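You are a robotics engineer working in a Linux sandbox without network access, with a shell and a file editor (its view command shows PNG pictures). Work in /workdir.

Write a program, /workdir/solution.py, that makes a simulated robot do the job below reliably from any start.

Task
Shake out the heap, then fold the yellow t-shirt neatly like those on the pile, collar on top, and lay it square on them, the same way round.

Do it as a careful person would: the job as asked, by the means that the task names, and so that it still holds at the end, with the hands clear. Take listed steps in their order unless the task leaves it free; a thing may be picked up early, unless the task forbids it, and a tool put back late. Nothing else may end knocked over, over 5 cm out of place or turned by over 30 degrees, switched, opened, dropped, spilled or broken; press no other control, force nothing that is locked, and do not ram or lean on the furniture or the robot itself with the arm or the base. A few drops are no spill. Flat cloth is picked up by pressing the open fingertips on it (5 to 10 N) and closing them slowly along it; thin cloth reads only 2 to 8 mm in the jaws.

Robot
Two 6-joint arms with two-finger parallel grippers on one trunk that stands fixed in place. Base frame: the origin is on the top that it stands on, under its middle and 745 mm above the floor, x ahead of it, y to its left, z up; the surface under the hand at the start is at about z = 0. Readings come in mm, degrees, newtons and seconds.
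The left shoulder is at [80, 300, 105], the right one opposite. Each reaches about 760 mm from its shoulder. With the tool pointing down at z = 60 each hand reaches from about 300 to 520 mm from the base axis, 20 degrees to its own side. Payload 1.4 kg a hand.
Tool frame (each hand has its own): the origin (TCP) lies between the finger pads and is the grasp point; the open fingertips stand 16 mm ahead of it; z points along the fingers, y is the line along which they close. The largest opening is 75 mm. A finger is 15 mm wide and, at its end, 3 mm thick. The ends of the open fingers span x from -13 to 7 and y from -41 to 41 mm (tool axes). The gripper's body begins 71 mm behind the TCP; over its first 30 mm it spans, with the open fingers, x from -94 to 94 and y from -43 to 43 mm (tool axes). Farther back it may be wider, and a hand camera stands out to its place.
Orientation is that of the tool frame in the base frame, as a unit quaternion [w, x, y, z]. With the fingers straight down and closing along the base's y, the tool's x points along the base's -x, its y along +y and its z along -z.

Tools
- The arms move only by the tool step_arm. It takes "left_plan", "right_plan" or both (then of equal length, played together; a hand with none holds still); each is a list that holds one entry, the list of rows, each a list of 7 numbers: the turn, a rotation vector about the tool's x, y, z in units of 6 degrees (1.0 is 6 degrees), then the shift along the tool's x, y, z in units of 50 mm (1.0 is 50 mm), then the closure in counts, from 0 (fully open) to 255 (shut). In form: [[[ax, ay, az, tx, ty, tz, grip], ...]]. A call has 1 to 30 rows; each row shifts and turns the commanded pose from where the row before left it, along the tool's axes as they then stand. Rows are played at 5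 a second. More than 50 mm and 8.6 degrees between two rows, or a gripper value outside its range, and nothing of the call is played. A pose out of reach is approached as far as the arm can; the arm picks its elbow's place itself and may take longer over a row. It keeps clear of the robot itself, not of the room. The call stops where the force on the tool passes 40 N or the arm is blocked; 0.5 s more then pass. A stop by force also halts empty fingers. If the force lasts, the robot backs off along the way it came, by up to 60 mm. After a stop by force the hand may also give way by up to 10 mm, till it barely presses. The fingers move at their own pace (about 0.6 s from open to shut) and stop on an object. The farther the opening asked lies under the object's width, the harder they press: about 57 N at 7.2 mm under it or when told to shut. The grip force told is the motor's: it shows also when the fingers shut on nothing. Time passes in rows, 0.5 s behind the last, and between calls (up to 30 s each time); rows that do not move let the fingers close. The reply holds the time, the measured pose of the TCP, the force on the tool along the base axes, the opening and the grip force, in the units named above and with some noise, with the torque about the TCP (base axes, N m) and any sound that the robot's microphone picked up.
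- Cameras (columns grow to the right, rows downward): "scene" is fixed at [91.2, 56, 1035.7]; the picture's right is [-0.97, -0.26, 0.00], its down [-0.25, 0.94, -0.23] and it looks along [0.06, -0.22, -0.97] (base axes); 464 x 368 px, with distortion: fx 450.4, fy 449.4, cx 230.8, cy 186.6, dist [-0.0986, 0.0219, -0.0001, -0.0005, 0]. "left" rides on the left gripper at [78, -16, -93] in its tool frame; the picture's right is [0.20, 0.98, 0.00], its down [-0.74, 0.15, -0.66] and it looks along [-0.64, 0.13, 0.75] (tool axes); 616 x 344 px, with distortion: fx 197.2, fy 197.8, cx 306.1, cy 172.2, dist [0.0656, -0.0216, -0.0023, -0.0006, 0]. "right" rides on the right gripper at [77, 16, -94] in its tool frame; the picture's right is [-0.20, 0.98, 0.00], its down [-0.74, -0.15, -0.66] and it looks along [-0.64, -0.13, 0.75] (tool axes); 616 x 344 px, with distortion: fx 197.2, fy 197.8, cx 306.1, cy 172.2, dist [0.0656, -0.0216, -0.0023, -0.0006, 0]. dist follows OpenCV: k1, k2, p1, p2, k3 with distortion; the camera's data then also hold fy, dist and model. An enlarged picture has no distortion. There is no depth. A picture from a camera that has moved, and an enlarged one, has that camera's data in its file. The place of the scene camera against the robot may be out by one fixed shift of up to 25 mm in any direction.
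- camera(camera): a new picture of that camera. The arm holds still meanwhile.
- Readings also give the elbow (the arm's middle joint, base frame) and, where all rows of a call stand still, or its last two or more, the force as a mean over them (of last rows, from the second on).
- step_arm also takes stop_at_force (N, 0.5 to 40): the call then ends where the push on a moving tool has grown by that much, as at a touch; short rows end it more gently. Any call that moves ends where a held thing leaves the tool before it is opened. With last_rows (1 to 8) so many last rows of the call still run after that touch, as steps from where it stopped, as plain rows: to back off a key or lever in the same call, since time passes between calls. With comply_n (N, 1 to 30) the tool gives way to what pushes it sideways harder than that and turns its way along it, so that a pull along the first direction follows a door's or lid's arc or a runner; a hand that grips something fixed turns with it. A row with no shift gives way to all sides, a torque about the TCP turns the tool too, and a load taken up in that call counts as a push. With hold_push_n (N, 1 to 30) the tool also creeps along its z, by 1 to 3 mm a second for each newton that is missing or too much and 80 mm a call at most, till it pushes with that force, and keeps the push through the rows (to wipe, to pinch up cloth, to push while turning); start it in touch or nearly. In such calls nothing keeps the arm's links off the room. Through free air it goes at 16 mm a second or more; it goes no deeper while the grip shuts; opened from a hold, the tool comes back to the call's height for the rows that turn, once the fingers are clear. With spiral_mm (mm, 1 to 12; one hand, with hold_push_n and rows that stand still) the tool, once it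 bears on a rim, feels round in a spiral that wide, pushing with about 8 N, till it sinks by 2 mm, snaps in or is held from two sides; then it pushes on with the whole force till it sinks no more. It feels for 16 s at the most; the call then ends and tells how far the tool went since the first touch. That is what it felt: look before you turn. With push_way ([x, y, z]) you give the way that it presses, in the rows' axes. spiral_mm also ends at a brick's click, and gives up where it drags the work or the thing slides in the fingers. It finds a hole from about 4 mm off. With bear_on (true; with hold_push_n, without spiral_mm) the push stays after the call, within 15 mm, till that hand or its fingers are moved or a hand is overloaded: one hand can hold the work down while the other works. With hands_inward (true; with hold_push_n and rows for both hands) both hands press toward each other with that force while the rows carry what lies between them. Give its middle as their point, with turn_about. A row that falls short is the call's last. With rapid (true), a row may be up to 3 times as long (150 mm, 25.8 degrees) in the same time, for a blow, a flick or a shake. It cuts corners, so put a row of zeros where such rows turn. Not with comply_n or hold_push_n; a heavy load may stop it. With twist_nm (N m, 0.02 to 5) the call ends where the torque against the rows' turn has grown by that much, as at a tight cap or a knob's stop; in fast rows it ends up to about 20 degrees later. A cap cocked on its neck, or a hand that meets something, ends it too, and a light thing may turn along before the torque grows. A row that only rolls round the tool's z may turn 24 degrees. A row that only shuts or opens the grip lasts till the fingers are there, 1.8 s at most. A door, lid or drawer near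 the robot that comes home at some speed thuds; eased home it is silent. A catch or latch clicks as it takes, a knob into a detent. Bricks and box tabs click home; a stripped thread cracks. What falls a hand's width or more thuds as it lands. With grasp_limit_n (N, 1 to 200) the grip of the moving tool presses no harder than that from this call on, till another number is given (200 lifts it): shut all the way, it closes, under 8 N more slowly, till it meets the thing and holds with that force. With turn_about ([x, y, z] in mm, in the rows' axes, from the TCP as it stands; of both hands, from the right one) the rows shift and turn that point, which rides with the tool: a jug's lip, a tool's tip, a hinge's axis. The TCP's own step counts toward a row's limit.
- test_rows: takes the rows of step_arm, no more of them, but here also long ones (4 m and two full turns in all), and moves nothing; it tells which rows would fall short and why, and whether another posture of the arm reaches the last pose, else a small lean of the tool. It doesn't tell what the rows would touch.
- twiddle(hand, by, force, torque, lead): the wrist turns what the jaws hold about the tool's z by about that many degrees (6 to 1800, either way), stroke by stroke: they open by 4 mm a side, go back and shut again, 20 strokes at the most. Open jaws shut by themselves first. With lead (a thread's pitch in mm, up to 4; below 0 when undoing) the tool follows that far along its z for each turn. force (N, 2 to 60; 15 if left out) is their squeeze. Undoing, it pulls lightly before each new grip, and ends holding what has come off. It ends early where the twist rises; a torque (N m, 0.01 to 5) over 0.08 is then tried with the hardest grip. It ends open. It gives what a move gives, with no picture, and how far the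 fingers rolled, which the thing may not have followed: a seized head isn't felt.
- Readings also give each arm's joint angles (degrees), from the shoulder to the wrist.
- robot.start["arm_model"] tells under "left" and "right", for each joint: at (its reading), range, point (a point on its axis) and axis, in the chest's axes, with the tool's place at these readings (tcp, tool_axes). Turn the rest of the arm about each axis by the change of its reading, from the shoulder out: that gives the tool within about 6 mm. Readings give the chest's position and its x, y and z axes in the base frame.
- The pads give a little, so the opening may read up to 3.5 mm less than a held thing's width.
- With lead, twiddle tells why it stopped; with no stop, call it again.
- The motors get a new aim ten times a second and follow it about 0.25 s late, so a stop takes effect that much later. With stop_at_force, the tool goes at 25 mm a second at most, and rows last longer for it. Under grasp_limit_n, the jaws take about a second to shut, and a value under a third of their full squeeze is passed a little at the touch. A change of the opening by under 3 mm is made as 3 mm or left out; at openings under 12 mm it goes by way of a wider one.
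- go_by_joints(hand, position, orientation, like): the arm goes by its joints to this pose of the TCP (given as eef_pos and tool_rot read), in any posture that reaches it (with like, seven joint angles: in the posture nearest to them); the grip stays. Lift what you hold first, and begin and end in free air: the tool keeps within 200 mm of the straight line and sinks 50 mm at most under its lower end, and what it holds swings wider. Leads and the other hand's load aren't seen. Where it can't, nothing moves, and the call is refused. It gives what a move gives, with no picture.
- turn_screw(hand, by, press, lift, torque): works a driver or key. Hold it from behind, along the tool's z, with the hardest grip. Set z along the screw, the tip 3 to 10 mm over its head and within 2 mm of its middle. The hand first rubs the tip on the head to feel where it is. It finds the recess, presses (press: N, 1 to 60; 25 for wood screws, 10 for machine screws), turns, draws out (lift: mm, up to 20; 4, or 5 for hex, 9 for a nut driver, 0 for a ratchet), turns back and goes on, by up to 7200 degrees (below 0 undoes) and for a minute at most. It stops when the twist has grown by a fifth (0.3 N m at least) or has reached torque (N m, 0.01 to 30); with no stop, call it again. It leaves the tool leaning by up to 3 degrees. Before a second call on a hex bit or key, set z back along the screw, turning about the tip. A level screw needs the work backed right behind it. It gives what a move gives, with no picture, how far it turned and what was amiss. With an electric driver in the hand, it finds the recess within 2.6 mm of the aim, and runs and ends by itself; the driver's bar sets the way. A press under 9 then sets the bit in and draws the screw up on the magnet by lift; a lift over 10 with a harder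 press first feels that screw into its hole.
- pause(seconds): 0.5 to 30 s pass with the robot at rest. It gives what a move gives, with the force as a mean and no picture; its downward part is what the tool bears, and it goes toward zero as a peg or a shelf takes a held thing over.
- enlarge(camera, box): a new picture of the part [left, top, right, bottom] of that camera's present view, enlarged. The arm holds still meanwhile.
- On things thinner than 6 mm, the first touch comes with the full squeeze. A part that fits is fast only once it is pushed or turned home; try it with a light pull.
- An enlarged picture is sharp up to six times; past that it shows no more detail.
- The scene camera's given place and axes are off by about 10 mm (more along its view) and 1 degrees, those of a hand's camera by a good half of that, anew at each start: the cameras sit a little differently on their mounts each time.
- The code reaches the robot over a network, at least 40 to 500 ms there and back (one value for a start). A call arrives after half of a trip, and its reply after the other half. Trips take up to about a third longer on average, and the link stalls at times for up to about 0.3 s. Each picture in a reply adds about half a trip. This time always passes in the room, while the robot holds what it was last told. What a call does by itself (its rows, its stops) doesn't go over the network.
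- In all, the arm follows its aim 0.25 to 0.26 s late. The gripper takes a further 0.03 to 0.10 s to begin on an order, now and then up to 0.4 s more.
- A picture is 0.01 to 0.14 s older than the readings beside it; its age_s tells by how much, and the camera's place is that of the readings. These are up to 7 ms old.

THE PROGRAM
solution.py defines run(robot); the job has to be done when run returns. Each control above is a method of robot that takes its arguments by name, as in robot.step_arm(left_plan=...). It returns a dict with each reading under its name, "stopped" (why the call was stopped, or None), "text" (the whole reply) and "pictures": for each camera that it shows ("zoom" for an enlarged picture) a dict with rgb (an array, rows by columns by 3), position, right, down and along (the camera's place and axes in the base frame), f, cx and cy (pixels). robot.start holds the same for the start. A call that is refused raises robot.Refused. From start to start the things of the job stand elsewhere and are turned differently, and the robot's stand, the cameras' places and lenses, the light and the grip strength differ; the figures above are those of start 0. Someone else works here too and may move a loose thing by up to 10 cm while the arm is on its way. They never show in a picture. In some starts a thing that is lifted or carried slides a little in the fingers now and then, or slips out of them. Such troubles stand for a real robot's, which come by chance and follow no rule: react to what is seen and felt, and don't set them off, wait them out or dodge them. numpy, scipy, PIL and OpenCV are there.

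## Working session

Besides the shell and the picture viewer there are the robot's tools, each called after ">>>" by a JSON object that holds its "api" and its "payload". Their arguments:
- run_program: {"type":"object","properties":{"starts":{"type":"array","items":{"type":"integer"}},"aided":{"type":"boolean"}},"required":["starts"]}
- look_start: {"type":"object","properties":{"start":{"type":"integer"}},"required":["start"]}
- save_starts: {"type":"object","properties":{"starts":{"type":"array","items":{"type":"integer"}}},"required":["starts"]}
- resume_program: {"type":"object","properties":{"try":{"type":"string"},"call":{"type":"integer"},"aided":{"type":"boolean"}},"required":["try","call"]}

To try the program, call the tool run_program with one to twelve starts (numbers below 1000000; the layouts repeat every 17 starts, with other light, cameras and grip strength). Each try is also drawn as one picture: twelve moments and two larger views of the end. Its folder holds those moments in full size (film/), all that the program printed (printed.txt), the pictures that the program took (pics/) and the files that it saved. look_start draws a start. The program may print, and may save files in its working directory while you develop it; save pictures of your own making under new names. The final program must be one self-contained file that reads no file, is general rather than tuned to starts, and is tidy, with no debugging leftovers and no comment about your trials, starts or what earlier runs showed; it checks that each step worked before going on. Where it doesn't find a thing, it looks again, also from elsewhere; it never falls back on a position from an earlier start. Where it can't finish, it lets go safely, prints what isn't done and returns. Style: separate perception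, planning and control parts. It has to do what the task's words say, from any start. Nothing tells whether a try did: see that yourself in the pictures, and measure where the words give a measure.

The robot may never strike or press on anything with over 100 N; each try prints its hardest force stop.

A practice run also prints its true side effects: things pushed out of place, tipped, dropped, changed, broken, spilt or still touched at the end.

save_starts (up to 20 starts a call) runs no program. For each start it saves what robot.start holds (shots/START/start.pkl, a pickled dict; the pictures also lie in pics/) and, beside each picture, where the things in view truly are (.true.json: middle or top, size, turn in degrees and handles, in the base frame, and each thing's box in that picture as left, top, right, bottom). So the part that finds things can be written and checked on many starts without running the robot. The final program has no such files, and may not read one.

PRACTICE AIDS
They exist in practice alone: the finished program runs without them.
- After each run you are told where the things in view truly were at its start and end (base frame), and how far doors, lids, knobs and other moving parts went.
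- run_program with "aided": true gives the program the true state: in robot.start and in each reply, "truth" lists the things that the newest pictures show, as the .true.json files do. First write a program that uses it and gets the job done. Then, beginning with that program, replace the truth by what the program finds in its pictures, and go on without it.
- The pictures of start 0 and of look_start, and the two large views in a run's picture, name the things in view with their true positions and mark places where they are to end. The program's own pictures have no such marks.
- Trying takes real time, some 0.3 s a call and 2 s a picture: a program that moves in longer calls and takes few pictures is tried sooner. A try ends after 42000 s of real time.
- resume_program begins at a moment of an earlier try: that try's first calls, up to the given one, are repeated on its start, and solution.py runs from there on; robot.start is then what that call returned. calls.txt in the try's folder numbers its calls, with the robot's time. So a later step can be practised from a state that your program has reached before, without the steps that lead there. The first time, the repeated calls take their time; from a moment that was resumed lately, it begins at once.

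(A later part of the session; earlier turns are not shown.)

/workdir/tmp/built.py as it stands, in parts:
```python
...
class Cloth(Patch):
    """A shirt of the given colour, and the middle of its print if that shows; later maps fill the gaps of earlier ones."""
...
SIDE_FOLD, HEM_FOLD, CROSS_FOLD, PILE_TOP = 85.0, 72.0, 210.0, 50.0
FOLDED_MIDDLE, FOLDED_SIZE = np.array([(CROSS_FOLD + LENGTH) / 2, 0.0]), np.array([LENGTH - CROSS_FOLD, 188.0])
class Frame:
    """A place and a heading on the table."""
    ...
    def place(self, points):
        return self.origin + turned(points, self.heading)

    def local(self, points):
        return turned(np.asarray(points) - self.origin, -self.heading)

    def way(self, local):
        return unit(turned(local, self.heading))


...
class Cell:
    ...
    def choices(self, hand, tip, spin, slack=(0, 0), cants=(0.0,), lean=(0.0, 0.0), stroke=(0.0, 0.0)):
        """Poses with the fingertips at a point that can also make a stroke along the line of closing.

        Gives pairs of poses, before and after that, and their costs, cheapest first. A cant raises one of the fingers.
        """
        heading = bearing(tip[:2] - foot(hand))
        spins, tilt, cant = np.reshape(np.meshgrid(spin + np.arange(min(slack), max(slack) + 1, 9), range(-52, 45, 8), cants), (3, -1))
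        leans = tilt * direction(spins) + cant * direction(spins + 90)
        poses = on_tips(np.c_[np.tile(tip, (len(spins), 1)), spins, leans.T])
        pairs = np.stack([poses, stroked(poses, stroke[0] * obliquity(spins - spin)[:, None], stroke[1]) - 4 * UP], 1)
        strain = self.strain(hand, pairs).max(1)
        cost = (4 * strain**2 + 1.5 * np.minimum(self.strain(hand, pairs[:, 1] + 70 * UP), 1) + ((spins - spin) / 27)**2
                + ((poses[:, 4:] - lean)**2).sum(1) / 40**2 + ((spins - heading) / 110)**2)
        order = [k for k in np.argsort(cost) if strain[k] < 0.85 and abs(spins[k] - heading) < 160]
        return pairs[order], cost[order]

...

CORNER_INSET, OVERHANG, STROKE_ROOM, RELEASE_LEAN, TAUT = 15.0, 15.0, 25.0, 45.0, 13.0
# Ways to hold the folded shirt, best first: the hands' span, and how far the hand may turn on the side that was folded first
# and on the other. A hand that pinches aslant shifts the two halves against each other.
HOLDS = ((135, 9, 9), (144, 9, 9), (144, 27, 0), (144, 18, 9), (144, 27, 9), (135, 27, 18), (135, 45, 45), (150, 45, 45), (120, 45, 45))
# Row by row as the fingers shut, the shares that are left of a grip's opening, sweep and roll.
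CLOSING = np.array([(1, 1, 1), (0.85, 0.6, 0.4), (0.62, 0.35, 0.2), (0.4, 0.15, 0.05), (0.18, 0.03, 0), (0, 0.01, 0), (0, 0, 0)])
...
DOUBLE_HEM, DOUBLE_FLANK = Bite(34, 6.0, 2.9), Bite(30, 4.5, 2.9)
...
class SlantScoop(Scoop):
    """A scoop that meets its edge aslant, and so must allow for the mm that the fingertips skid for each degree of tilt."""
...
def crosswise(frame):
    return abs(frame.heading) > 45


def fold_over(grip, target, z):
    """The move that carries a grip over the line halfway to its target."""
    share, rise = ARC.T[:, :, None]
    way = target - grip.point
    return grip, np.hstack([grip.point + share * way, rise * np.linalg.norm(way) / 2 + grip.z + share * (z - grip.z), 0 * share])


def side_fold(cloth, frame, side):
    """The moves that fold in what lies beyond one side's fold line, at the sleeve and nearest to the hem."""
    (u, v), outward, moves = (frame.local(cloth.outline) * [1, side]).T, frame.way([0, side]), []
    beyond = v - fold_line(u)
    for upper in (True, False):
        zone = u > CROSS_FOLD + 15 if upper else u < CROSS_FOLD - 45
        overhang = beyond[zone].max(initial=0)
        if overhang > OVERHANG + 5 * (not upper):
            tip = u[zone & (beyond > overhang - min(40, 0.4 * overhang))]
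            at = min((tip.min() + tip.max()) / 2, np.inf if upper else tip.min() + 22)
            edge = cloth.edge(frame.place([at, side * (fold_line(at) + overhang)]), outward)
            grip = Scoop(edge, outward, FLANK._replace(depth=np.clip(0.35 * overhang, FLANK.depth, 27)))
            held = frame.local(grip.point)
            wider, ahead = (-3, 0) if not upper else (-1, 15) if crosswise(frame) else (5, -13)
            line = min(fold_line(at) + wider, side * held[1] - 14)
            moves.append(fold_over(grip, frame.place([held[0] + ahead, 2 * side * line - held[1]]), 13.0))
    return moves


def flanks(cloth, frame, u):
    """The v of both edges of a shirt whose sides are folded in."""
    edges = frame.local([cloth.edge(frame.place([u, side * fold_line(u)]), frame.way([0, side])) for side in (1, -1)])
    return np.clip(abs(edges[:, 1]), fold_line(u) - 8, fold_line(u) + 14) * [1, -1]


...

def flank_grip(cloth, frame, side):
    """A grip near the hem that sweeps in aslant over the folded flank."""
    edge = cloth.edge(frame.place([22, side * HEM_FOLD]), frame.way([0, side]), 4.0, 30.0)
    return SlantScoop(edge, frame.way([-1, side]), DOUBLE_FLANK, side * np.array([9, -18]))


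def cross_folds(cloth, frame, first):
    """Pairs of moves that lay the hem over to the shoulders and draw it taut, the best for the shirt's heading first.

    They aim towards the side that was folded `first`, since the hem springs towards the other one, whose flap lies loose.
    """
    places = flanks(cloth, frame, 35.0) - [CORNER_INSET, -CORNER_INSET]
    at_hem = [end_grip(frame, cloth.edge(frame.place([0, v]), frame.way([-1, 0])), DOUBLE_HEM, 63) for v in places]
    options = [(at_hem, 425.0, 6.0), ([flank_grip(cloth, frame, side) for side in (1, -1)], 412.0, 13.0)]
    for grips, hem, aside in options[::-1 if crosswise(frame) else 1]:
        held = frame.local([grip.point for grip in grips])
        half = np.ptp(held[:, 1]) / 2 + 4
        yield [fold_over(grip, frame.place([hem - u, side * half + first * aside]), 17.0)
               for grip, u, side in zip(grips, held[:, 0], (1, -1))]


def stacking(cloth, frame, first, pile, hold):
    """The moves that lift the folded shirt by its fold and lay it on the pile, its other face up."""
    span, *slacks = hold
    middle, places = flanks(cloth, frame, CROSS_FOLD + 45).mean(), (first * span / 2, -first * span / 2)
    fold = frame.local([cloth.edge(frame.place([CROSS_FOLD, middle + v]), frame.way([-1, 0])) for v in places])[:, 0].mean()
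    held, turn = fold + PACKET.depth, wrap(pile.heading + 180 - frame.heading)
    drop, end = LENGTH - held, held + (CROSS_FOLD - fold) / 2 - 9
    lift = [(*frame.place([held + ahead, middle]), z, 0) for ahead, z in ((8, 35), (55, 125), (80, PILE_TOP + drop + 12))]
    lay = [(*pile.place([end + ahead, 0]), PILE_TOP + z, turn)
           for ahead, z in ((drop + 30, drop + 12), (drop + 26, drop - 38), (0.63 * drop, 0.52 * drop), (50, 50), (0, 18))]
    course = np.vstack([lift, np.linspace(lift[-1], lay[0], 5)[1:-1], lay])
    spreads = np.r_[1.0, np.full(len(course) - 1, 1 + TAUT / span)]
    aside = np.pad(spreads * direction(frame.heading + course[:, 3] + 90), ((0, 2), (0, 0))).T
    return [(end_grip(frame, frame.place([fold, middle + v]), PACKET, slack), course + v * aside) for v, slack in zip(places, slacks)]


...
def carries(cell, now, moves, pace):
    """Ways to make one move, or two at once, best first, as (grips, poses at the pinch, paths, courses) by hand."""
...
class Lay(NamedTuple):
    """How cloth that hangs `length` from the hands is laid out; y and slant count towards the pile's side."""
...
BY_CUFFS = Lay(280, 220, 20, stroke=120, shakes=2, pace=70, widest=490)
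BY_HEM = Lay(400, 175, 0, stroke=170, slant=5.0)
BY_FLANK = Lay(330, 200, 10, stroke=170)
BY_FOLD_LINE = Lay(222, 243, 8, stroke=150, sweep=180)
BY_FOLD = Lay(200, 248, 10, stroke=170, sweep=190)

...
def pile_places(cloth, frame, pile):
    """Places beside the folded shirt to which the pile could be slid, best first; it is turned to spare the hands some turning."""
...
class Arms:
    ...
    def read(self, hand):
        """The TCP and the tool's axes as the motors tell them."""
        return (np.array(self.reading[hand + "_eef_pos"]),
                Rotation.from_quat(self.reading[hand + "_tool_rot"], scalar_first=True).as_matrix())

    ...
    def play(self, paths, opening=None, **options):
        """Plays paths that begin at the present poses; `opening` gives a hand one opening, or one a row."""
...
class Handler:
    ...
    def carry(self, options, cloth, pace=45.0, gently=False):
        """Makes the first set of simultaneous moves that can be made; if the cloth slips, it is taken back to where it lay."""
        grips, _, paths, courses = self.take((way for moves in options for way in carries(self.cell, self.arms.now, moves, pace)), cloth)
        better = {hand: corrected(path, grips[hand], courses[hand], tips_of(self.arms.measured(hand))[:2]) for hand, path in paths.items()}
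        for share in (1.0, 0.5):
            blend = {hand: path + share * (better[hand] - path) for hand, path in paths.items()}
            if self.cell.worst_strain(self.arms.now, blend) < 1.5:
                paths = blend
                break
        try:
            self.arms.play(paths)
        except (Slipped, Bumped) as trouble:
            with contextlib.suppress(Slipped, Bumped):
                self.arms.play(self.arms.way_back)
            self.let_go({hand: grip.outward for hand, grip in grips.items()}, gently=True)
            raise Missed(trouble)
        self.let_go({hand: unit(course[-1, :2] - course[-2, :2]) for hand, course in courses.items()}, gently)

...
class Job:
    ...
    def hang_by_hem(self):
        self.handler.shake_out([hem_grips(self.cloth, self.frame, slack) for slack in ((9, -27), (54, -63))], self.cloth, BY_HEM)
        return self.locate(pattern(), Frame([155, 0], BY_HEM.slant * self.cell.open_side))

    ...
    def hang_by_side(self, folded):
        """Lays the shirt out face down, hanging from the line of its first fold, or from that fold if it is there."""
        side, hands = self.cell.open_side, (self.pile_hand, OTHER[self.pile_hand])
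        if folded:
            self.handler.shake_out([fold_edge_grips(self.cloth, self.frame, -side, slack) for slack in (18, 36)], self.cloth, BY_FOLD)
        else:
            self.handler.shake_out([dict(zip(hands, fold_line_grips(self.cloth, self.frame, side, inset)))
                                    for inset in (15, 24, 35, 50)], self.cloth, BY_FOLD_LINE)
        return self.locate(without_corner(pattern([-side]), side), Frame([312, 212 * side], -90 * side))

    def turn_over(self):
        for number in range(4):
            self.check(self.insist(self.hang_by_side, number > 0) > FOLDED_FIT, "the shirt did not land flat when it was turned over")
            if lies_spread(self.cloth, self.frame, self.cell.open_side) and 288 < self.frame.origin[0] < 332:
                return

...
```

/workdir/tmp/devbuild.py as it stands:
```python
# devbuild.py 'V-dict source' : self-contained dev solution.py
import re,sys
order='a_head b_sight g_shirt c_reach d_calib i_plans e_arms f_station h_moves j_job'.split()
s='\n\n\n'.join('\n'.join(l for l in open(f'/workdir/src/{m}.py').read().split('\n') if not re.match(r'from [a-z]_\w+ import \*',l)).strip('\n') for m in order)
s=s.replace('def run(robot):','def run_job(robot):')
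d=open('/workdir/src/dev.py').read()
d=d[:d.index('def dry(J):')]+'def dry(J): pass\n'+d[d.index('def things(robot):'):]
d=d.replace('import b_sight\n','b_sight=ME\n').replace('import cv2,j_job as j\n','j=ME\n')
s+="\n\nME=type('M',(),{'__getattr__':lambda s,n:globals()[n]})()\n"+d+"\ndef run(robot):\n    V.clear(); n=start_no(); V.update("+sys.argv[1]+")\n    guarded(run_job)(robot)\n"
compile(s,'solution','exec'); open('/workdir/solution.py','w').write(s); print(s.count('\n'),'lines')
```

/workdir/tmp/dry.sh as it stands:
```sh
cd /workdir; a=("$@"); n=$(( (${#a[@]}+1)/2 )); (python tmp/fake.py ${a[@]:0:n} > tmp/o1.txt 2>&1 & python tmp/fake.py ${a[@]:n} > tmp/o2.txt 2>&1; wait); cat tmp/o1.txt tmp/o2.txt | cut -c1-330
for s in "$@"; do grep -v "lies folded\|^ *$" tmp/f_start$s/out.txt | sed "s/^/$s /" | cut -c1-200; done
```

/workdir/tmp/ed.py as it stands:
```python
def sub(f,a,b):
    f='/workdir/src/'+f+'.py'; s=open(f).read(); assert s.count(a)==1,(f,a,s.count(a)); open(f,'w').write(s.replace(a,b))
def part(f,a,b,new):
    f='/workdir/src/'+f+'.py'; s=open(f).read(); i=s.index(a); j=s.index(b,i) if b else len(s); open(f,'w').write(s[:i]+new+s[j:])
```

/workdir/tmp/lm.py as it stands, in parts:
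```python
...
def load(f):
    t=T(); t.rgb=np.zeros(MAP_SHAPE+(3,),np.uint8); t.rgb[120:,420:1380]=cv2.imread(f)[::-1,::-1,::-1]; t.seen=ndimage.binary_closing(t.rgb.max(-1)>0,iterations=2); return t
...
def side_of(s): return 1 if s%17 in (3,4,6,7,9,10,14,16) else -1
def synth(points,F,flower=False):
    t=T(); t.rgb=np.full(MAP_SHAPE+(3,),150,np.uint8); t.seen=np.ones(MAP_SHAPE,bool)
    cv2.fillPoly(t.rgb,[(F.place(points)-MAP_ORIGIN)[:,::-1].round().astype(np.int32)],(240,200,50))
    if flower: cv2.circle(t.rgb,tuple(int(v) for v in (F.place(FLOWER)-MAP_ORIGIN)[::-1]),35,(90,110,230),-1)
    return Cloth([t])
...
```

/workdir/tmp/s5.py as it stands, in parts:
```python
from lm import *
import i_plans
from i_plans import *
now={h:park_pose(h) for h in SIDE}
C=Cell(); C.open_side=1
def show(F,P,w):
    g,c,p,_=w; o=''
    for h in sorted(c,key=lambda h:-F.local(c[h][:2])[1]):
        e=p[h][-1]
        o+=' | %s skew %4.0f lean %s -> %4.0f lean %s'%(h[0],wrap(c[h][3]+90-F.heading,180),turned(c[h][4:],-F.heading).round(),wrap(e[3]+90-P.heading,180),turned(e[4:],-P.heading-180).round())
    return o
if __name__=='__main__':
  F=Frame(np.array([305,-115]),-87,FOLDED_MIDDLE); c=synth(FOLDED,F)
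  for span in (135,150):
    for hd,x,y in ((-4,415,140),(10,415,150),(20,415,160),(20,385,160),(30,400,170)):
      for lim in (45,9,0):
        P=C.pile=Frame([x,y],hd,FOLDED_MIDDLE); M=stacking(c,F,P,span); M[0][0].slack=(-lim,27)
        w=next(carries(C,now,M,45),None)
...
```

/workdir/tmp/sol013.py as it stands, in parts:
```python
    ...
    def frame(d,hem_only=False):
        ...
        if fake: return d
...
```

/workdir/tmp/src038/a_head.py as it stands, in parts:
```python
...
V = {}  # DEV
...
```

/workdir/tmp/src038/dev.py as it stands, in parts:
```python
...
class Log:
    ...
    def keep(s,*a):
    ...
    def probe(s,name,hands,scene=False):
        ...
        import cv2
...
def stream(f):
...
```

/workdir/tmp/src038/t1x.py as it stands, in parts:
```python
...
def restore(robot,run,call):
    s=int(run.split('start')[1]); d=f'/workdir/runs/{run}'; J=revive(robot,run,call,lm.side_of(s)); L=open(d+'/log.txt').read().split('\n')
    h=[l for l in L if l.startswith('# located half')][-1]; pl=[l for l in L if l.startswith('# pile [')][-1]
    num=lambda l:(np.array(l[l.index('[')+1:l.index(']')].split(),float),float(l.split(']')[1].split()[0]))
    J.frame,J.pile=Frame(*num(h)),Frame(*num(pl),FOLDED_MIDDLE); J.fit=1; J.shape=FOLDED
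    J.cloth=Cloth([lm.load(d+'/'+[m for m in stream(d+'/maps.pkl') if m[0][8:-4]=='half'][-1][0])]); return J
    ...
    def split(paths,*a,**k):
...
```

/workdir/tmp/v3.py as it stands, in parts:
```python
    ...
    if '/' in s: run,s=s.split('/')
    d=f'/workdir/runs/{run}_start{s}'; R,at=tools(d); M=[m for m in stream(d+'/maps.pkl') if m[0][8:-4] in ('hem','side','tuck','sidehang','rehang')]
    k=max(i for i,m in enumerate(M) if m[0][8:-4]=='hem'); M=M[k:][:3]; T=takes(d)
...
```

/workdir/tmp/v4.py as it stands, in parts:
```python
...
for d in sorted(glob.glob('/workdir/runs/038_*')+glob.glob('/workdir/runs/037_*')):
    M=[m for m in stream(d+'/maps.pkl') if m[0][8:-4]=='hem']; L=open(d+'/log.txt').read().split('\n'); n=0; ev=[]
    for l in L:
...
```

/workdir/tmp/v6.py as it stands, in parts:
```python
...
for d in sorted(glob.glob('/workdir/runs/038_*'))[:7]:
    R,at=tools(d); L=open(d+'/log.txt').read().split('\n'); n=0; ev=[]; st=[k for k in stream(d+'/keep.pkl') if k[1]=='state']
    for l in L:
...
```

View /workdir/tmp/a.png

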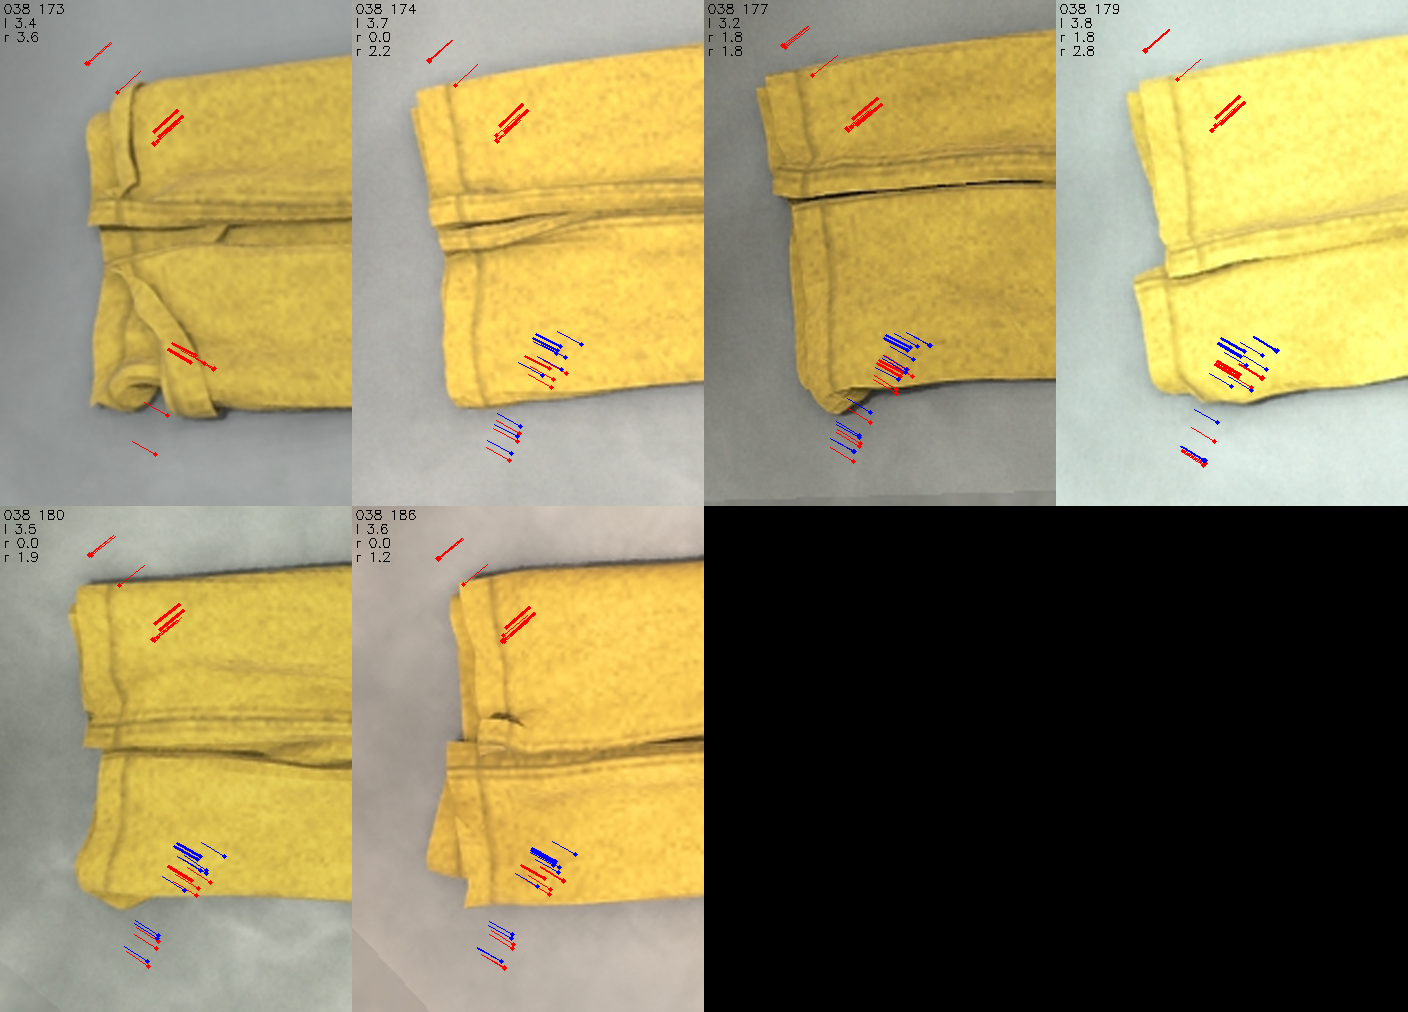

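```bash
cd /workdir/tmp; cat > e39.py <<'EOF'
from ed import *
sub('i_plans','CORNER_INSET, OVERHANG, STROKE_ROOM, RELEASE_LEAN, TAUT = 15.0, 15.0, 25.0, 45.0, 13.0','CORNER_INSET, OVERHANG, STROKE_ROOM, RELEASE_LEAN, TAUT, HEADWAY = 21.0, 15.0, 25.0, 45.0, 13.0, 35.0')
part('i_plans','HOLDS = (','# Row by row','''HOLDS = ((120, 9, 9), (120, 9, 18), (128, 9, 9), (128, 9, 18), (120, 9, 27), (135, 9, 9), (128, 18, 18), (135, 18, 18), (135, 27, 27),
         (150, 45, 45))
''')
sub('c_reach','range(-52, 45, 8), cants','range(-52, 49, 4), cants')
sub('i_plans','''wider, ahead = (-3, 0) if not upper else (-1, 15) if crosswise(frame) else (5, -13)''',
 '''wider, ahead = (((-3, 0), (-1, 15)) if crosswise(frame) else ((5, 0), (8, -13)))[upper]''')
part('i_plans','def flank_grip(','def cross_folds','''def flank_grip(cloth, frame, side):
    """A grip near the hem that sweeps in aslant over the folded flank; on the robot's side the hand leans, and needs more depth."""
    outward = frame.way([0, side])
    u, inset, depth = (19, 11, 36) if outward[0] < -0.7 else (22, 0, DOUBLE_FLANK.depth)
    edge = cloth.edge(frame.place([u, side * HEM_FOLD]), outward, 4.0, 30.0) - inset * outward
    return SlantScoop(edge, frame.way([-1, side]), DOUBLE_FLANK._replace(depth=depth), side * np.array([9, -18]))


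''')
sub('i_plans','''    places = flanks(cloth, frame, 35.0) - [CORNER_INSET, -CORNER_INSET]
''','''    edges = flanks(cloth, frame, 35.0)
    places = edges - [CORNER_INSET, -CORNER_INSET]
''')
sub('i_plans','''        half = np.ptp(held[:, 1]) / 2 + 4
        yield [fold_over(grip, frame.place([hem - u, side * half + first * aside]), 17.0)
               for grip, u, side in zip(grips, held[:, 0], (1, -1))]''','''        yield [fold_over(grip, frame.place([hem - u, v - edges.mean() + 4 * side + first * aside]), 17.0)
               for grip, (u, v), side in zip(grips, held, (1, -1))]''')
sub('i_plans','''    middle, places = flanks(cloth, frame, CROSS_FOLD + 45).mean(), (first * span / 2, -first * span / 2)
''','''    middle = flanks(cloth, frame, CROSS_FOLD + 45).mean()
    places = first * (span / 2 * np.array([1, -1]) + (-4 if crosswise(frame) else 4))
''')
sub('i_plans','(80, PILE_TOP + drop + 12))]','(80, PILE_TOP + drop + HEADWAY))]')
sub('i_plans','((drop + 30, drop + 12), (drop + 26','((drop + 30, drop + HEADWAY), (drop + 26')
sub('i_plans','BY_HEM = Lay(400, 175, 0,','BY_HEM = Lay(400, 190, 0,')
sub('i_plans','BY_FOLD_LINE = Lay(222, 243, 8, stroke=150, sweep=180)','BY_FOLD_LINE = Lay(222, 243, -12, stroke=150, slant=-3.0, sweep=180)')
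sub('i_plans','BY_FOLD = Lay(200, 248, 10, stroke=170, sweep=190)','BY_FOLD = Lay(200, 248, -10, stroke=170, slant=-3.0, sweep=190)')
sub('j_job','Frame([155, 0], BY_HEM.slant','Frame([170, 0], BY_HEM.slant')
sub('j_job','Frame([312, 212 * side], -90 * side))','Frame([316, 192 * side], (BY_FOLD.slant - 90) * side))')
EOF
python e39.py; grep -h "located sidehang" ../runs/03[78]*/log.txt | cut -c1-80; grep -h "located hem" ../runs/038*/log.txt | cut -c1-70
```

```text
# located sidehang [291.6 207.4] -87.5 0.97 102076.0
# located sidehang [301.2 224.2] -89.4 0.81 101313.0
# located sidehang [302.3 232.7] -89.9 0.84 96115.0
# located sidehang [297.9 226.2] -86.5 0.91 96868.0
# located sidehang [301.5 205.5] -89.9 1.0 104424.0
# located sidehang [301.6 223.3] -89.1 0.77 91918.0
# located sidehang [297.3 222.8] -89.7 0.89 91632.0
# located sidehang [307.7 214.1] -88.4 0.95 103536.0
# located sidehang [303. 210.] -89.6 0.87 98304.0
# located sidehang [310.6 211.7] -90.0 0.98 98959.0
# located sidehang [277.5 200.9] -84.9 0.75 98909.0
# located sidehang [295.7 213.3] -89.4 0.69 93408.0
# located sidehang [290.2 227.3] -87.8 0.94 99967.0
# located sidehang [307.9 209.5] -88.7 0.93 102959.0
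# located sidehang [312.2 217.4] -90.9 0.85 97910.0
# located sidehang [304.2 210.9] -88.4 0.98 102021.0
# located sidehang [295.8 225.6] -87.2 0.9 98938.0
# located sidehang [305.8 221. ] -91.2 0.81 90194.0
# located sidehang [302.3 217.7] -89.2 0.96 107197.0
# located sidehang [309.3 227.6] -90.5 0.9 99962.0
# located sidehang [284.6 194.8] -86.4 0.79 102155.0
# located hem [153.8  -3.5] -0.2 0.74 138369.0
# located hem [151.8  -3.2] -0.2 0.74 138280.0
# located hem [156.4   2.7] 7.0 0.96 149629.0
# located hem [157.4   4. ] 7.4 0.98 148134.0
# located hem [155.9   4.9] 1.8 0.99 146615.0
# located hem [155.5   0.7] 2.2 0.99 146404.0
# located hem [161.5   1.7] 2.5 1.0 149147.0
# located hem [159.2   1.9] 2.5 0.99 149894.0
# located hem [146.3   9. ] 3.6 0.93 146997.0
# located hem [146.2   8.1] 3.9 0.93 146028.0
# located hem [162.4  -7.6] 1.7 1.0 148672.0
# located hem [161.1  -9. ] 2.1 1.0 148073.0
# located hem [150.2  11.2] -2.9 0.65 131418.0
# located hem [149.6  11. ] -3.0 0.65 131815.0
# located hem [159.4   6.3] 1.1 0.88 142941.0
# located hem [158.6   5.6] 1.9 0.9 144721.0
# located hem [135.4  -8.5] -0.5 0.61 154170.0
# located hem [133.1  -5. ] -0.5 1.0 148433.0
# located hem [137.1  -5.4] -6.3 0.84 144559.0
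# located hem [154.3  13.6] -4.4 0.97 147766.0
# located hem [152.5  14. ] -4.2 0.97 147753.0
# located hem [144.9  -5.8] 1.2 0.96 152060.0
# located hem [145.4  -6.4] 1.6 0.96 152667.0
# located hem [151.1   0.7] 5.8 0.97 146546.0
# located hem [150.9   1.3] 6.2 0.97 145353.0
```

```bash
cd /workdir/tmp; cat > e39b.py <<'EOF'
from ed import *
sub('j_job','288 < self.frame.origin[0] < 332','292 < self.frame.place([CROSS_FOLD, 0])[0] < 336')
sub('h_moves','''        try:
            self.arms.play(paths)
        except (Slipped, Bumped) as trouble:
            with contextlib.suppress(Slipped, Bumped):''','''        try:
            if self.station.robot.stage == '5' and V.get('peek'):  # DEV
                z = next(iter(paths.values()))[:, 2]; high = np.flatnonzero(z > z.max() - 14); at = 0  # DEV
                for k, cut in enumerate((high[0], high[-1], np.flatnonzero(z > 150)[-1])):  # DEV
                    if cut > at: self.arms.play({h: p[at:cut + 1] for h, p in paths.items()}); at = cut  # DEV
                    self.station.robot.probe(f'way{k}', paths, True)  # DEV
                paths = {h: p[at:] for h, p in paths.items()}  # DEV
            self.arms.play(paths)
        except (Slipped, Bumped) as trouble:
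            with contextlib.suppress(Slipped, Bumped):''')
EOF
python e39b.py
cat > w1.py <<'EOF'
# w1.py RUN starts [dy dhd]: T1 hold found on recorded packets
from s5 import *
run=sys.argv[1]; dy,dh,dx=(map(float,sys.argv[3:6]) if len(sys.argv)>3 else (0,0,0))
for s in map(int,sys.argv[2].split(',')):
    d=f'/workdir/runs/{run}_start{s}'; L=open(d+'/log.txt').read().split('\n'); num=lambda l:(np.array(l[l.index('[')+1:l.index(']')].split(),float),float(l.split(']')[1].split()[0]))
    F=Frame(*num([l for l in L if l.startswith('# located half')][0])); home=Frame(*num([l for l in L if l.startswith('# pile [')][0]),FOLDED_MIDDLE)
    c=Cloth([load(d+'/'+[m for m in stream(d+'/maps.pkl') if m[0][8:-4]=='half'][0][0])]); C.open_side=side_of(s); C.offsets=[k for k in stream(d+'/keep.pkl') if k[1]=='state'][1][2]
    if dy or dh or dx:
        pts=F.local(c.outline); F=Frame(F.place([CROSS_FOLD,0])+[dx,dy],F.heading+dh,[CROSS_FOLD,0]); c=synth(pts,F)
    t=time.time(); P=C.pile=next(pile_places(c,F,home))
    for hold in HOLDS:
        w=next(carries(C,now,stacking(c,F,-1,P,hold),45),None)
        if w: break
    print(s,F.place(FOLDED_MIDDLE).round(),round(F.heading),P.place(FOLDED_MIDDLE).round(),round(P.heading),hold,w and '%.1f'%C.last_cost+show(F,P,w),round(time.time()-t),flush=True)
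EOF
(python w1.py 038 173,174,176,177,179,184,186 -20 -3 0 > o1.txt 2>&1 & python w1.py 038 172,178,181,185 0 0 15 > o2.txt 2>&1; wait); cat o1.txt o2.txt
```

```text
173 [ 308. -131.] -95 [414. 140.] 17 (120, 9, 18) 10.6 | r skew  -18 lean [15. -1.] ->   36 lean [-62.   4.] | l skew    9 lean [ 7. 46.] ->    0 lean [-34.  48.] 7
174 [ 305. -136.] -89 [414. 143.] 19 (120, 9, 18) 10.5 | r skew  -18 lean [15. -1.] ->    9 lean [-41. -51.] | l skew    9 lean [ 7. 46.] ->   -9 lean [-42.  39.] 7
176 [ 314. -141.] -92 [414. 137.] 18 (120, 9, 18) 11.0 | r skew  -18 lean [15. -1.] ->   36 lean [-62.   4.] | l skew    9 lean [ 7. 46.] ->    0 lean [-34.  48.] 6
177 [ 304. -136.] -94 [414. 148.] 18 (120, 9, 18) 10.6 | r skew  -18 lean [15. -1.] ->   36 lean [-62.   4.] | l skew    9 lean [ 7. 46.] ->    0 lean [-34.  48.] 9
179 [ 310. -133.] -88 [415. 126.] 9 (120, 9, 9) 12.4 | r skew   -9 lean [14. -6.] ->   18 lean [-41. -30.] | l skew    9 lean [ 7. 46.] ->   -9 lean [-42.  39.] 1
184 [ 303. -140.] -90 [414. 134.] 18 (120, 9, 18) 10.5 | r skew  -18 lean [15. -1.] ->   36 lean [-62.   4.] | l skew    9 lean [ 7. 46.] ->    0 lean [-34.  48.] 7
186 [ 306. -125.] -90 [414. 362.] 17 (150, 45, 45) None 41
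172 [466.  -9.] -2 [ 365. -233.] 176 (120, 9, 9) 10.9 | l skew   -9 lean [  9. -38.] ->    9 lean [ 25. -45.] | r skew    9 lean [12. 14.] ->  -27 lean [11. 21.] 1
178 [492.   3.] 4 [ 365. -214.] -178 (120, 9, 9) 10.0 | l skew   -9 lean [  9. -38.] ->   36 lean [-11. -67.] | r skew    9 lean [12. 14.] ->  -27 lean [11. 21.] 0
181 [467. -35.] -9 [ 365. -265.] 174 (120, 9, 9) 11.7 | l skew   -9 lean [  9. -38.] ->  -18 lean [ 19. -57.] | r skew    9 lean [12. 14.] ->  -27 lean [ 9. 18.] 0
185 [476.   7.] 2 [ 365. -210.] -184 (120, 9, 9) 10.2 | l skew   -9 lean [  9. -38.] ->    0 lean [ 18. -48.] | r skew    9 lean [12. 14.] ->  -18 lean [ 9. 27.] 1
```

```bash
cd /workdir/tmp; grep -h "^# take" ../runs/038_start{178,181,185,172}/log.txt | awk 'length>0' | tail -0; cat > w2.py <<'EOF'
# w2.py RUN starts holds dy dh dx: compare holds
from s5 import *
run=sys.argv[1]; dy,dh,dx=map(float,sys.argv[4:7])
for s in map(int,sys.argv[2].split(',')):
    d=f'/workdir/runs/{run}_start{s}'; L=open(d+'/log.txt').read().split('\n'); num=lambda l:(np.array(l[l.index('[')+1:l.index(']')].split(),float),float(l.split(']')[1].split()[0]))
    F=Frame(*num([l for l in L if l.startswith('# located half')][0])); home=Frame(*num([l for l in L if l.startswith('# pile [')][0]),FOLDED_MIDDLE)
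    c=Cloth([load(d+'/'+[m for m in stream(d+'/maps.pkl') if m[0][8:-4]=='half'][0][0])]); C.open_side=side_of(s); C.offsets=[k for k in stream(d+'/keep.pkl') if k[1]=='state'][1][2]
    if dy or dh or dx:
        pts=F.local(c.outline); F=Frame(F.place([CROSS_FOLD,0])+[dx,dy],F.heading+dh,[CROSS_FOLD,0]); c=synth(pts,F)
    P=C.pile=next(pile_places(c,F,home))
    for hold in eval(sys.argv[3]):
        w=next(carries(C,now,stacking(c,F,-1,P,hold),45),None)
        print(s,hold,w and '%.1f'%C.last_cost+show(F,P,w),flush=True)
EOF
(python w2.py 038 173,174,176,184 '[(120,9,18),(128,9,18),(135,9,18),(144,9,9)]' -20 -3 0 > o1.txt 2>&1 & python w2.py 038 172,178,181,185 '[(120,9,9),(128,9,9),(135,9,9),(128,0,0),(135,0,0)]' 0 0 15 > o2.txt 2>&1; wait); cat o1.txt o2.txt
```

```text
173 (120, 9, 18) 10.6 | r skew  -18 lean [15. -1.] ->   36 lean [-62.   4.] | l skew    9 lean [ 7. 46.] ->    0 lean [-34.  48.]
173 (128, 9, 18) 8.4 | r skew  -18 lean [15. -1.] ->   36 lean [-62.   4.] | l skew    9 lean [ 8. 42.] ->    0 lean [-34.  44.]
173 (135, 9, 18) 8.3 | r skew  -18 lean [15. -1.] ->   36 lean [-62.   4.] | l skew    9 lean [ 9. 38.] ->    0 lean [-34.  40.]
173 (144, 9, 9) 10.8 | r skew   -9 lean [14. -2.] ->    9 lean [-45. -23.] | l skew    9 lean [ 9. 38.] ->   -9 lean [-42.  39.]
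174 (120, 9, 18) 10.5 | r skew  -18 lean [15. -1.] ->    9 lean [-41. -51.] | l skew    9 lean [ 7. 46.] ->   -9 lean [-42.  39.]
174 (128, 9, 18) 8.3 | r skew  -18 lean [15. -1.] ->   36 lean [-62.   4.] | l skew    9 lean [ 8. 42.] ->    0 lean [-34.  44.]
174 (135, 9, 18) 8.0 | r skew  -18 lean [15. -1.] ->   36 lean [-62.   4.] | l skew    9 lean [ 8. 42.] ->    0 lean [-34.  40.]
174 (144, 9, 9) 8.7 | r skew   -9 lean [15.  2.] ->    9 lean [-45. -23.] | l skew    9 lean [ 8. 42.] ->   -9 lean [-42.  39.]
176 (120, 9, 18) 11.0 | r skew  -18 lean [15. -1.] ->   36 lean [-62.   4.] | l skew    9 lean [ 7. 46.] ->    0 lean [-34.  48.]
176 (128, 9, 18) 9.2 | r skew  -18 lean [15. -1.] ->   36 lean [-62.   4.] | l skew    9 lean [ 8. 42.] ->    0 lean [-34.  44.]
176 (135, 9, 18) 8.2 | r skew  -18 lean [16.  3.] ->   36 lean [-62.   4.] | l skew    9 lean [ 8. 42.] ->    0 lean [-34.  40.]
176 (144, 9, 9) 8.1 | r skew   -9 lean [15.  2.] ->    9 lean [-45. -23.] | l skew    9 lean [ 8. 42.] ->   -9 lean [-42.  39.]
184 (120, 9, 18) 10.5 | r skew  -18 lean [15. -1.] ->   36 lean [-62.   4.] | l skew    9 lean [ 7. 46.] ->    0 lean [-34.  48.]
184 (128, 9, 18) 8.3 | r skew  -18 lean [15. -1.] ->   36 lean [-62.   4.] | l skew    9 lean [ 8. 42.] ->    0 lean [-34.  44.]
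184 (135, 9, 18) 8.1 | r skew  -18 lean [15. -1.] ->   36 lean [-62.   4.] | l skew    9 lean [ 9. 38.] ->    0 lean [-34.  40.]
184 (144, 9, 9) 8.6 | r skew   -9 lean [14. -2.] ->    9 lean [-45. -23.] | l skew    9 lean [ 9. 38.] ->   -9 lean [-42.  39.]
172 (120, 9, 9) 10.9 | l skew   -9 lean [  9. -38.] ->    9 lean [ 25. -45.] | r skew    9 lean [12. 14.] ->  -27 lean [11. 21.]
172 (128, 9, 9) None
172 (135, 9, 9) None
172 (128, 0, 0) None
172 (135, 0, 0) None
178 (120, 9, 9) 10.0 | l skew   -9 lean [  9. -38.] ->   36 lean [-11. -67.] | r skew    9 lean [12. 14.] ->  -27 lean [11. 21.]
178 (128, 9, 9) 9.7 | l skew   -9 lean [  9. -38.] ->   36 lean [-11. -67.] | r skew    9 lean [12. 14.] ->  -27 lean [11. 21.]
178 (135, 9, 9) 9.5 | l skew   -9 lean [  9. -38.] ->   36 lean [-11. -67.] | r skew    9 lean [12. 14.] ->  -27 lean [11. 21.]
178 (128, 0, 0) 10.1 | l skew   -0 lean [ 14. -40.] ->   -9 lean [ 10. -50.] | r skew    0 lean [15. 12.] ->    0 lean [18. 12.]
178 (135, 0, 0) 9.8 | l skew   -0 lean [ 14. -36.] ->  -18 lean [  2. -51.] | r skew    0 lean [15. 12.] ->    0 lean [18. 12.]
181 (120, 9, 9) 11.7 | l skew   -9 lean [  9. -38.] ->  -18 lean [ 19. -57.] | r skew    9 lean [12. 14.] ->  -27 lean [ 9. 18.]
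181 (128, 9, 9) 11.4 | l skew   -9 lean [  9. -38.] ->  -18 lean [ 19. -57.] | r skew    9 lean [12. 14.] ->  -27 lean [ 9. 18.]
181 (135, 9, 9) 10.6 | l skew    9 lean [ 21. -37.] ->  -18 lean [ 19. -57.] | r skew    9 lean [12. 14.] ->  -27 lean [11. 21.]
181 (128, 0, 0) None
181 (135, 0, 0) None
185 (120, 9, 9) 10.2 | l skew   -9 lean [  9. -38.] ->    0 lean [ 18. -48.] | r skew    9 lean [12. 14.] ->  -18 lean [ 9. 27.]
185 (128, 9, 9) 9.9 | l skew   -9 lean [  9. -38.] ->    0 lean [ 18. -48.] | r skew    9 lean [12. 14.] ->  -18 lean [ 9. 27.]
185 (135, 9, 9) 9.6 | l skew   -9 lean [  8. -42.] ->    0 lean [ 18. -44.] | r skew    9 lean [12. 14.] ->  -18 lean [10. 30.]
185 (128, 0, 0) 10.2 | l skew   -0 lean [ 14. -40.] ->   -9 lean [ 10. -50.] | r skew    0 lean [15. 12.] ->  -18 lean [ 9. 27.]
185 (135, 0, 0) 9.6 | l skew   -0 lean [ 14. -40.] ->   -9 lean [ 10. -50.] | r skew    0 lean [15. 12.] ->  -18 lean [10. 30.]
```

```bash
cd /workdir; cp tmp/sol_dev.py solution.py; cat solution.py | head -20; time bash tmp/dry.sh 0 1 2 3 4 5 6 7 8 9 10 11 12 13 14 15 16
```

```text
import sys; sys.path.insert(0,'/workdir/src')
import j_job
from dev import *
def run(robot):
    j_job.V.clear(); j_job.V.update(hangs=6,once=1)
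    guarded(j_job.run)(robot)
0 sim 309.0 cpu 87.3 []
1 sim 317.8 cpu 19.7 []
2 sim 290.8 cpu 19.4 []
3 sim 353.0 cpu 44.2 []
4 sim 351.4 cpu 24.6 []
5 sim 308.4 cpu 117.2 []
6 sim 329.2 cpu 82.7 []
7 sim 357.4 cpu 25.2 []
8 sim 304.2 cpu 19.2 []
9 sim 353.0 cpu 59.7 []
10 sim 355.6 cpu 96.4 []
11 sim 322.4 cpu 18.7 []
12 sim 322.0 cpu 20.3 []
13 sim 331.2 cpu 20.3 []
14 sim 368.4 cpu 44.2 []
15 sim 300.2 cpu 20.3 []
16 sim 364.0 cpu 21.5 []
real	7m20.165s
user	12m6.683s
sys	0m5.636s
```

```bash
cd /workdir; for s in 0 1 2 3 4 5 6 7 8 9 10 11 12 13 14 15 16; do echo "$s $(grep -h '^# opened' tmp/f_start$s/log.txt | awk '{printf "%s ",$3}') | $(grep -c 'one by one' tmp/f_start$s/log.txt) $(grep -c '^# goal' tmp/f_start$s/log.txt) $(grep -h 'Setback\|Missed' tmp/f_start$s/log.txt | head -2 | tr '\n' ' ') $(grep -h 'located' tmp/f_start$s/log.txt | awk '{printf "%s ",$3}')"; done
```

```text
0 48 34 38 38 48 48  | 0 2  cuff cuff hem hem side side half 
1 48 34 38 38 48 48  | 0 1  cuff cuff hem hem side side half 
2 48 34 38 38 48 48  | 0 1  cuff cuff hem hem side side half 
3 48 34 48 38 48 48  | 0 1  cuff cuff hem hem sidehang side half 
4 20 34 48 38 48 48  | 0 1  cuff cuff hem hem sidehang side half 
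5 48 48 38 38 48 48  | 0 1  cuff cuff hem hem side side half 
6 34 34 48 38 48 48  | 0 1  cuff cuff hem hem sidehang side half 
7 34 34 48 48 38 48 48  | 0 1  cuff cuff hem hem sidehang rehang side half 
8 48 34 38 38 48 48  | 0 1  cuff cuff hem hem side side half 
9 48 34 48 38 48 48  | 0 1  cuff cuff hem hem sidehang side half 
10 20 34 48 38 48 48  | 0 1  cuff cuff hem hem sidehang side half 
11 48 34 38 38 48 48  | 0 1  cuff cuff hem hem side side half 
12 48 48 38 38 48 48  | 0 1  cuff cuff hem hem side side half 
13 48 34 38 38 48 48  | 0 1  cuff cuff hem hem side side half 
14 34 34 48 48 38 48 48  | 0 1  cuff cuff hem hem sidehang rehang side half 
15 48 48 38 38 48 48  | 0 1  cuff cuff hem hem side side half 
16 34 34 48 34 38 48 48  | 0 1  cuff cuff hem hem sidehang rehang side half 
```

```bash
cd /workdir; cp -r src tmp/src039; cat > solution.py <<'EOF'
import sys; sys.path.insert(0,'/workdir/src')
import j_job
def run(robot):
    print("no motion in this try")
EOF
```

```text
(no output)
```

>>> {"api": "run_program", "payload": {"starts": [0], "aided": true}}

```text
start 0: the program ran to its end; ended at 0 s after 0 calls; force stops 0; side effects: none; picture: runs/039_start0/film.png
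truly, at the start (base frame, mm): yellow t-shirt middle [237.0, -42.0, 28.0], its own corners (two of the hem, then the upper outer ends) [[299.0, -62.0, 2.0], [273.0, 26.0, 2.0], [243.0, 54.0, 1.0], [279.0, -126.0, 1.0]], the middle of its top edge [137.0, -19.0, 2.0], 21% lying open; folded pink t-shirt middle [345.0, -627.0, 39.0], turned 105.0 degrees; folded green t-shirt middle [335.0, -640.0, 18.0], turned 102.0 degrees; shirt board middle [341.0, -633.0, 4.0], turned 103.0 degrees
truly, at the end (base frame, mm): yellow t-shirt middle [237.0, -42.0, 28.0], its own corners (two of the hem, then the upper outer ends) [[299.0, -62.0, 2.0], [273.0, 26.0, 2.0], [243.0, 54.0, 1.0], [279.0, -126.0, 1.0]], the middle of its top edge [137.0, -19.0, 2.0], 21% lying open; folded pink t-shirt middle [345.0, -627.0, 39.0], turned 105.0 degrees; folded green t-shirt middle [335.0, -640.0, 18.0], turned 102.0 degrees; shirt board middle [341.0, -633.0, 4.0], turned 103.0 degrees
no motion in this try
```

```bash
cd /workdir; mv tmp/src039 tmp/src040
python tmp/devbuild.py 'hangs=6,once=1,peek=n in (190,193,196,203,187,189)'
```

```text
2428 lines
```

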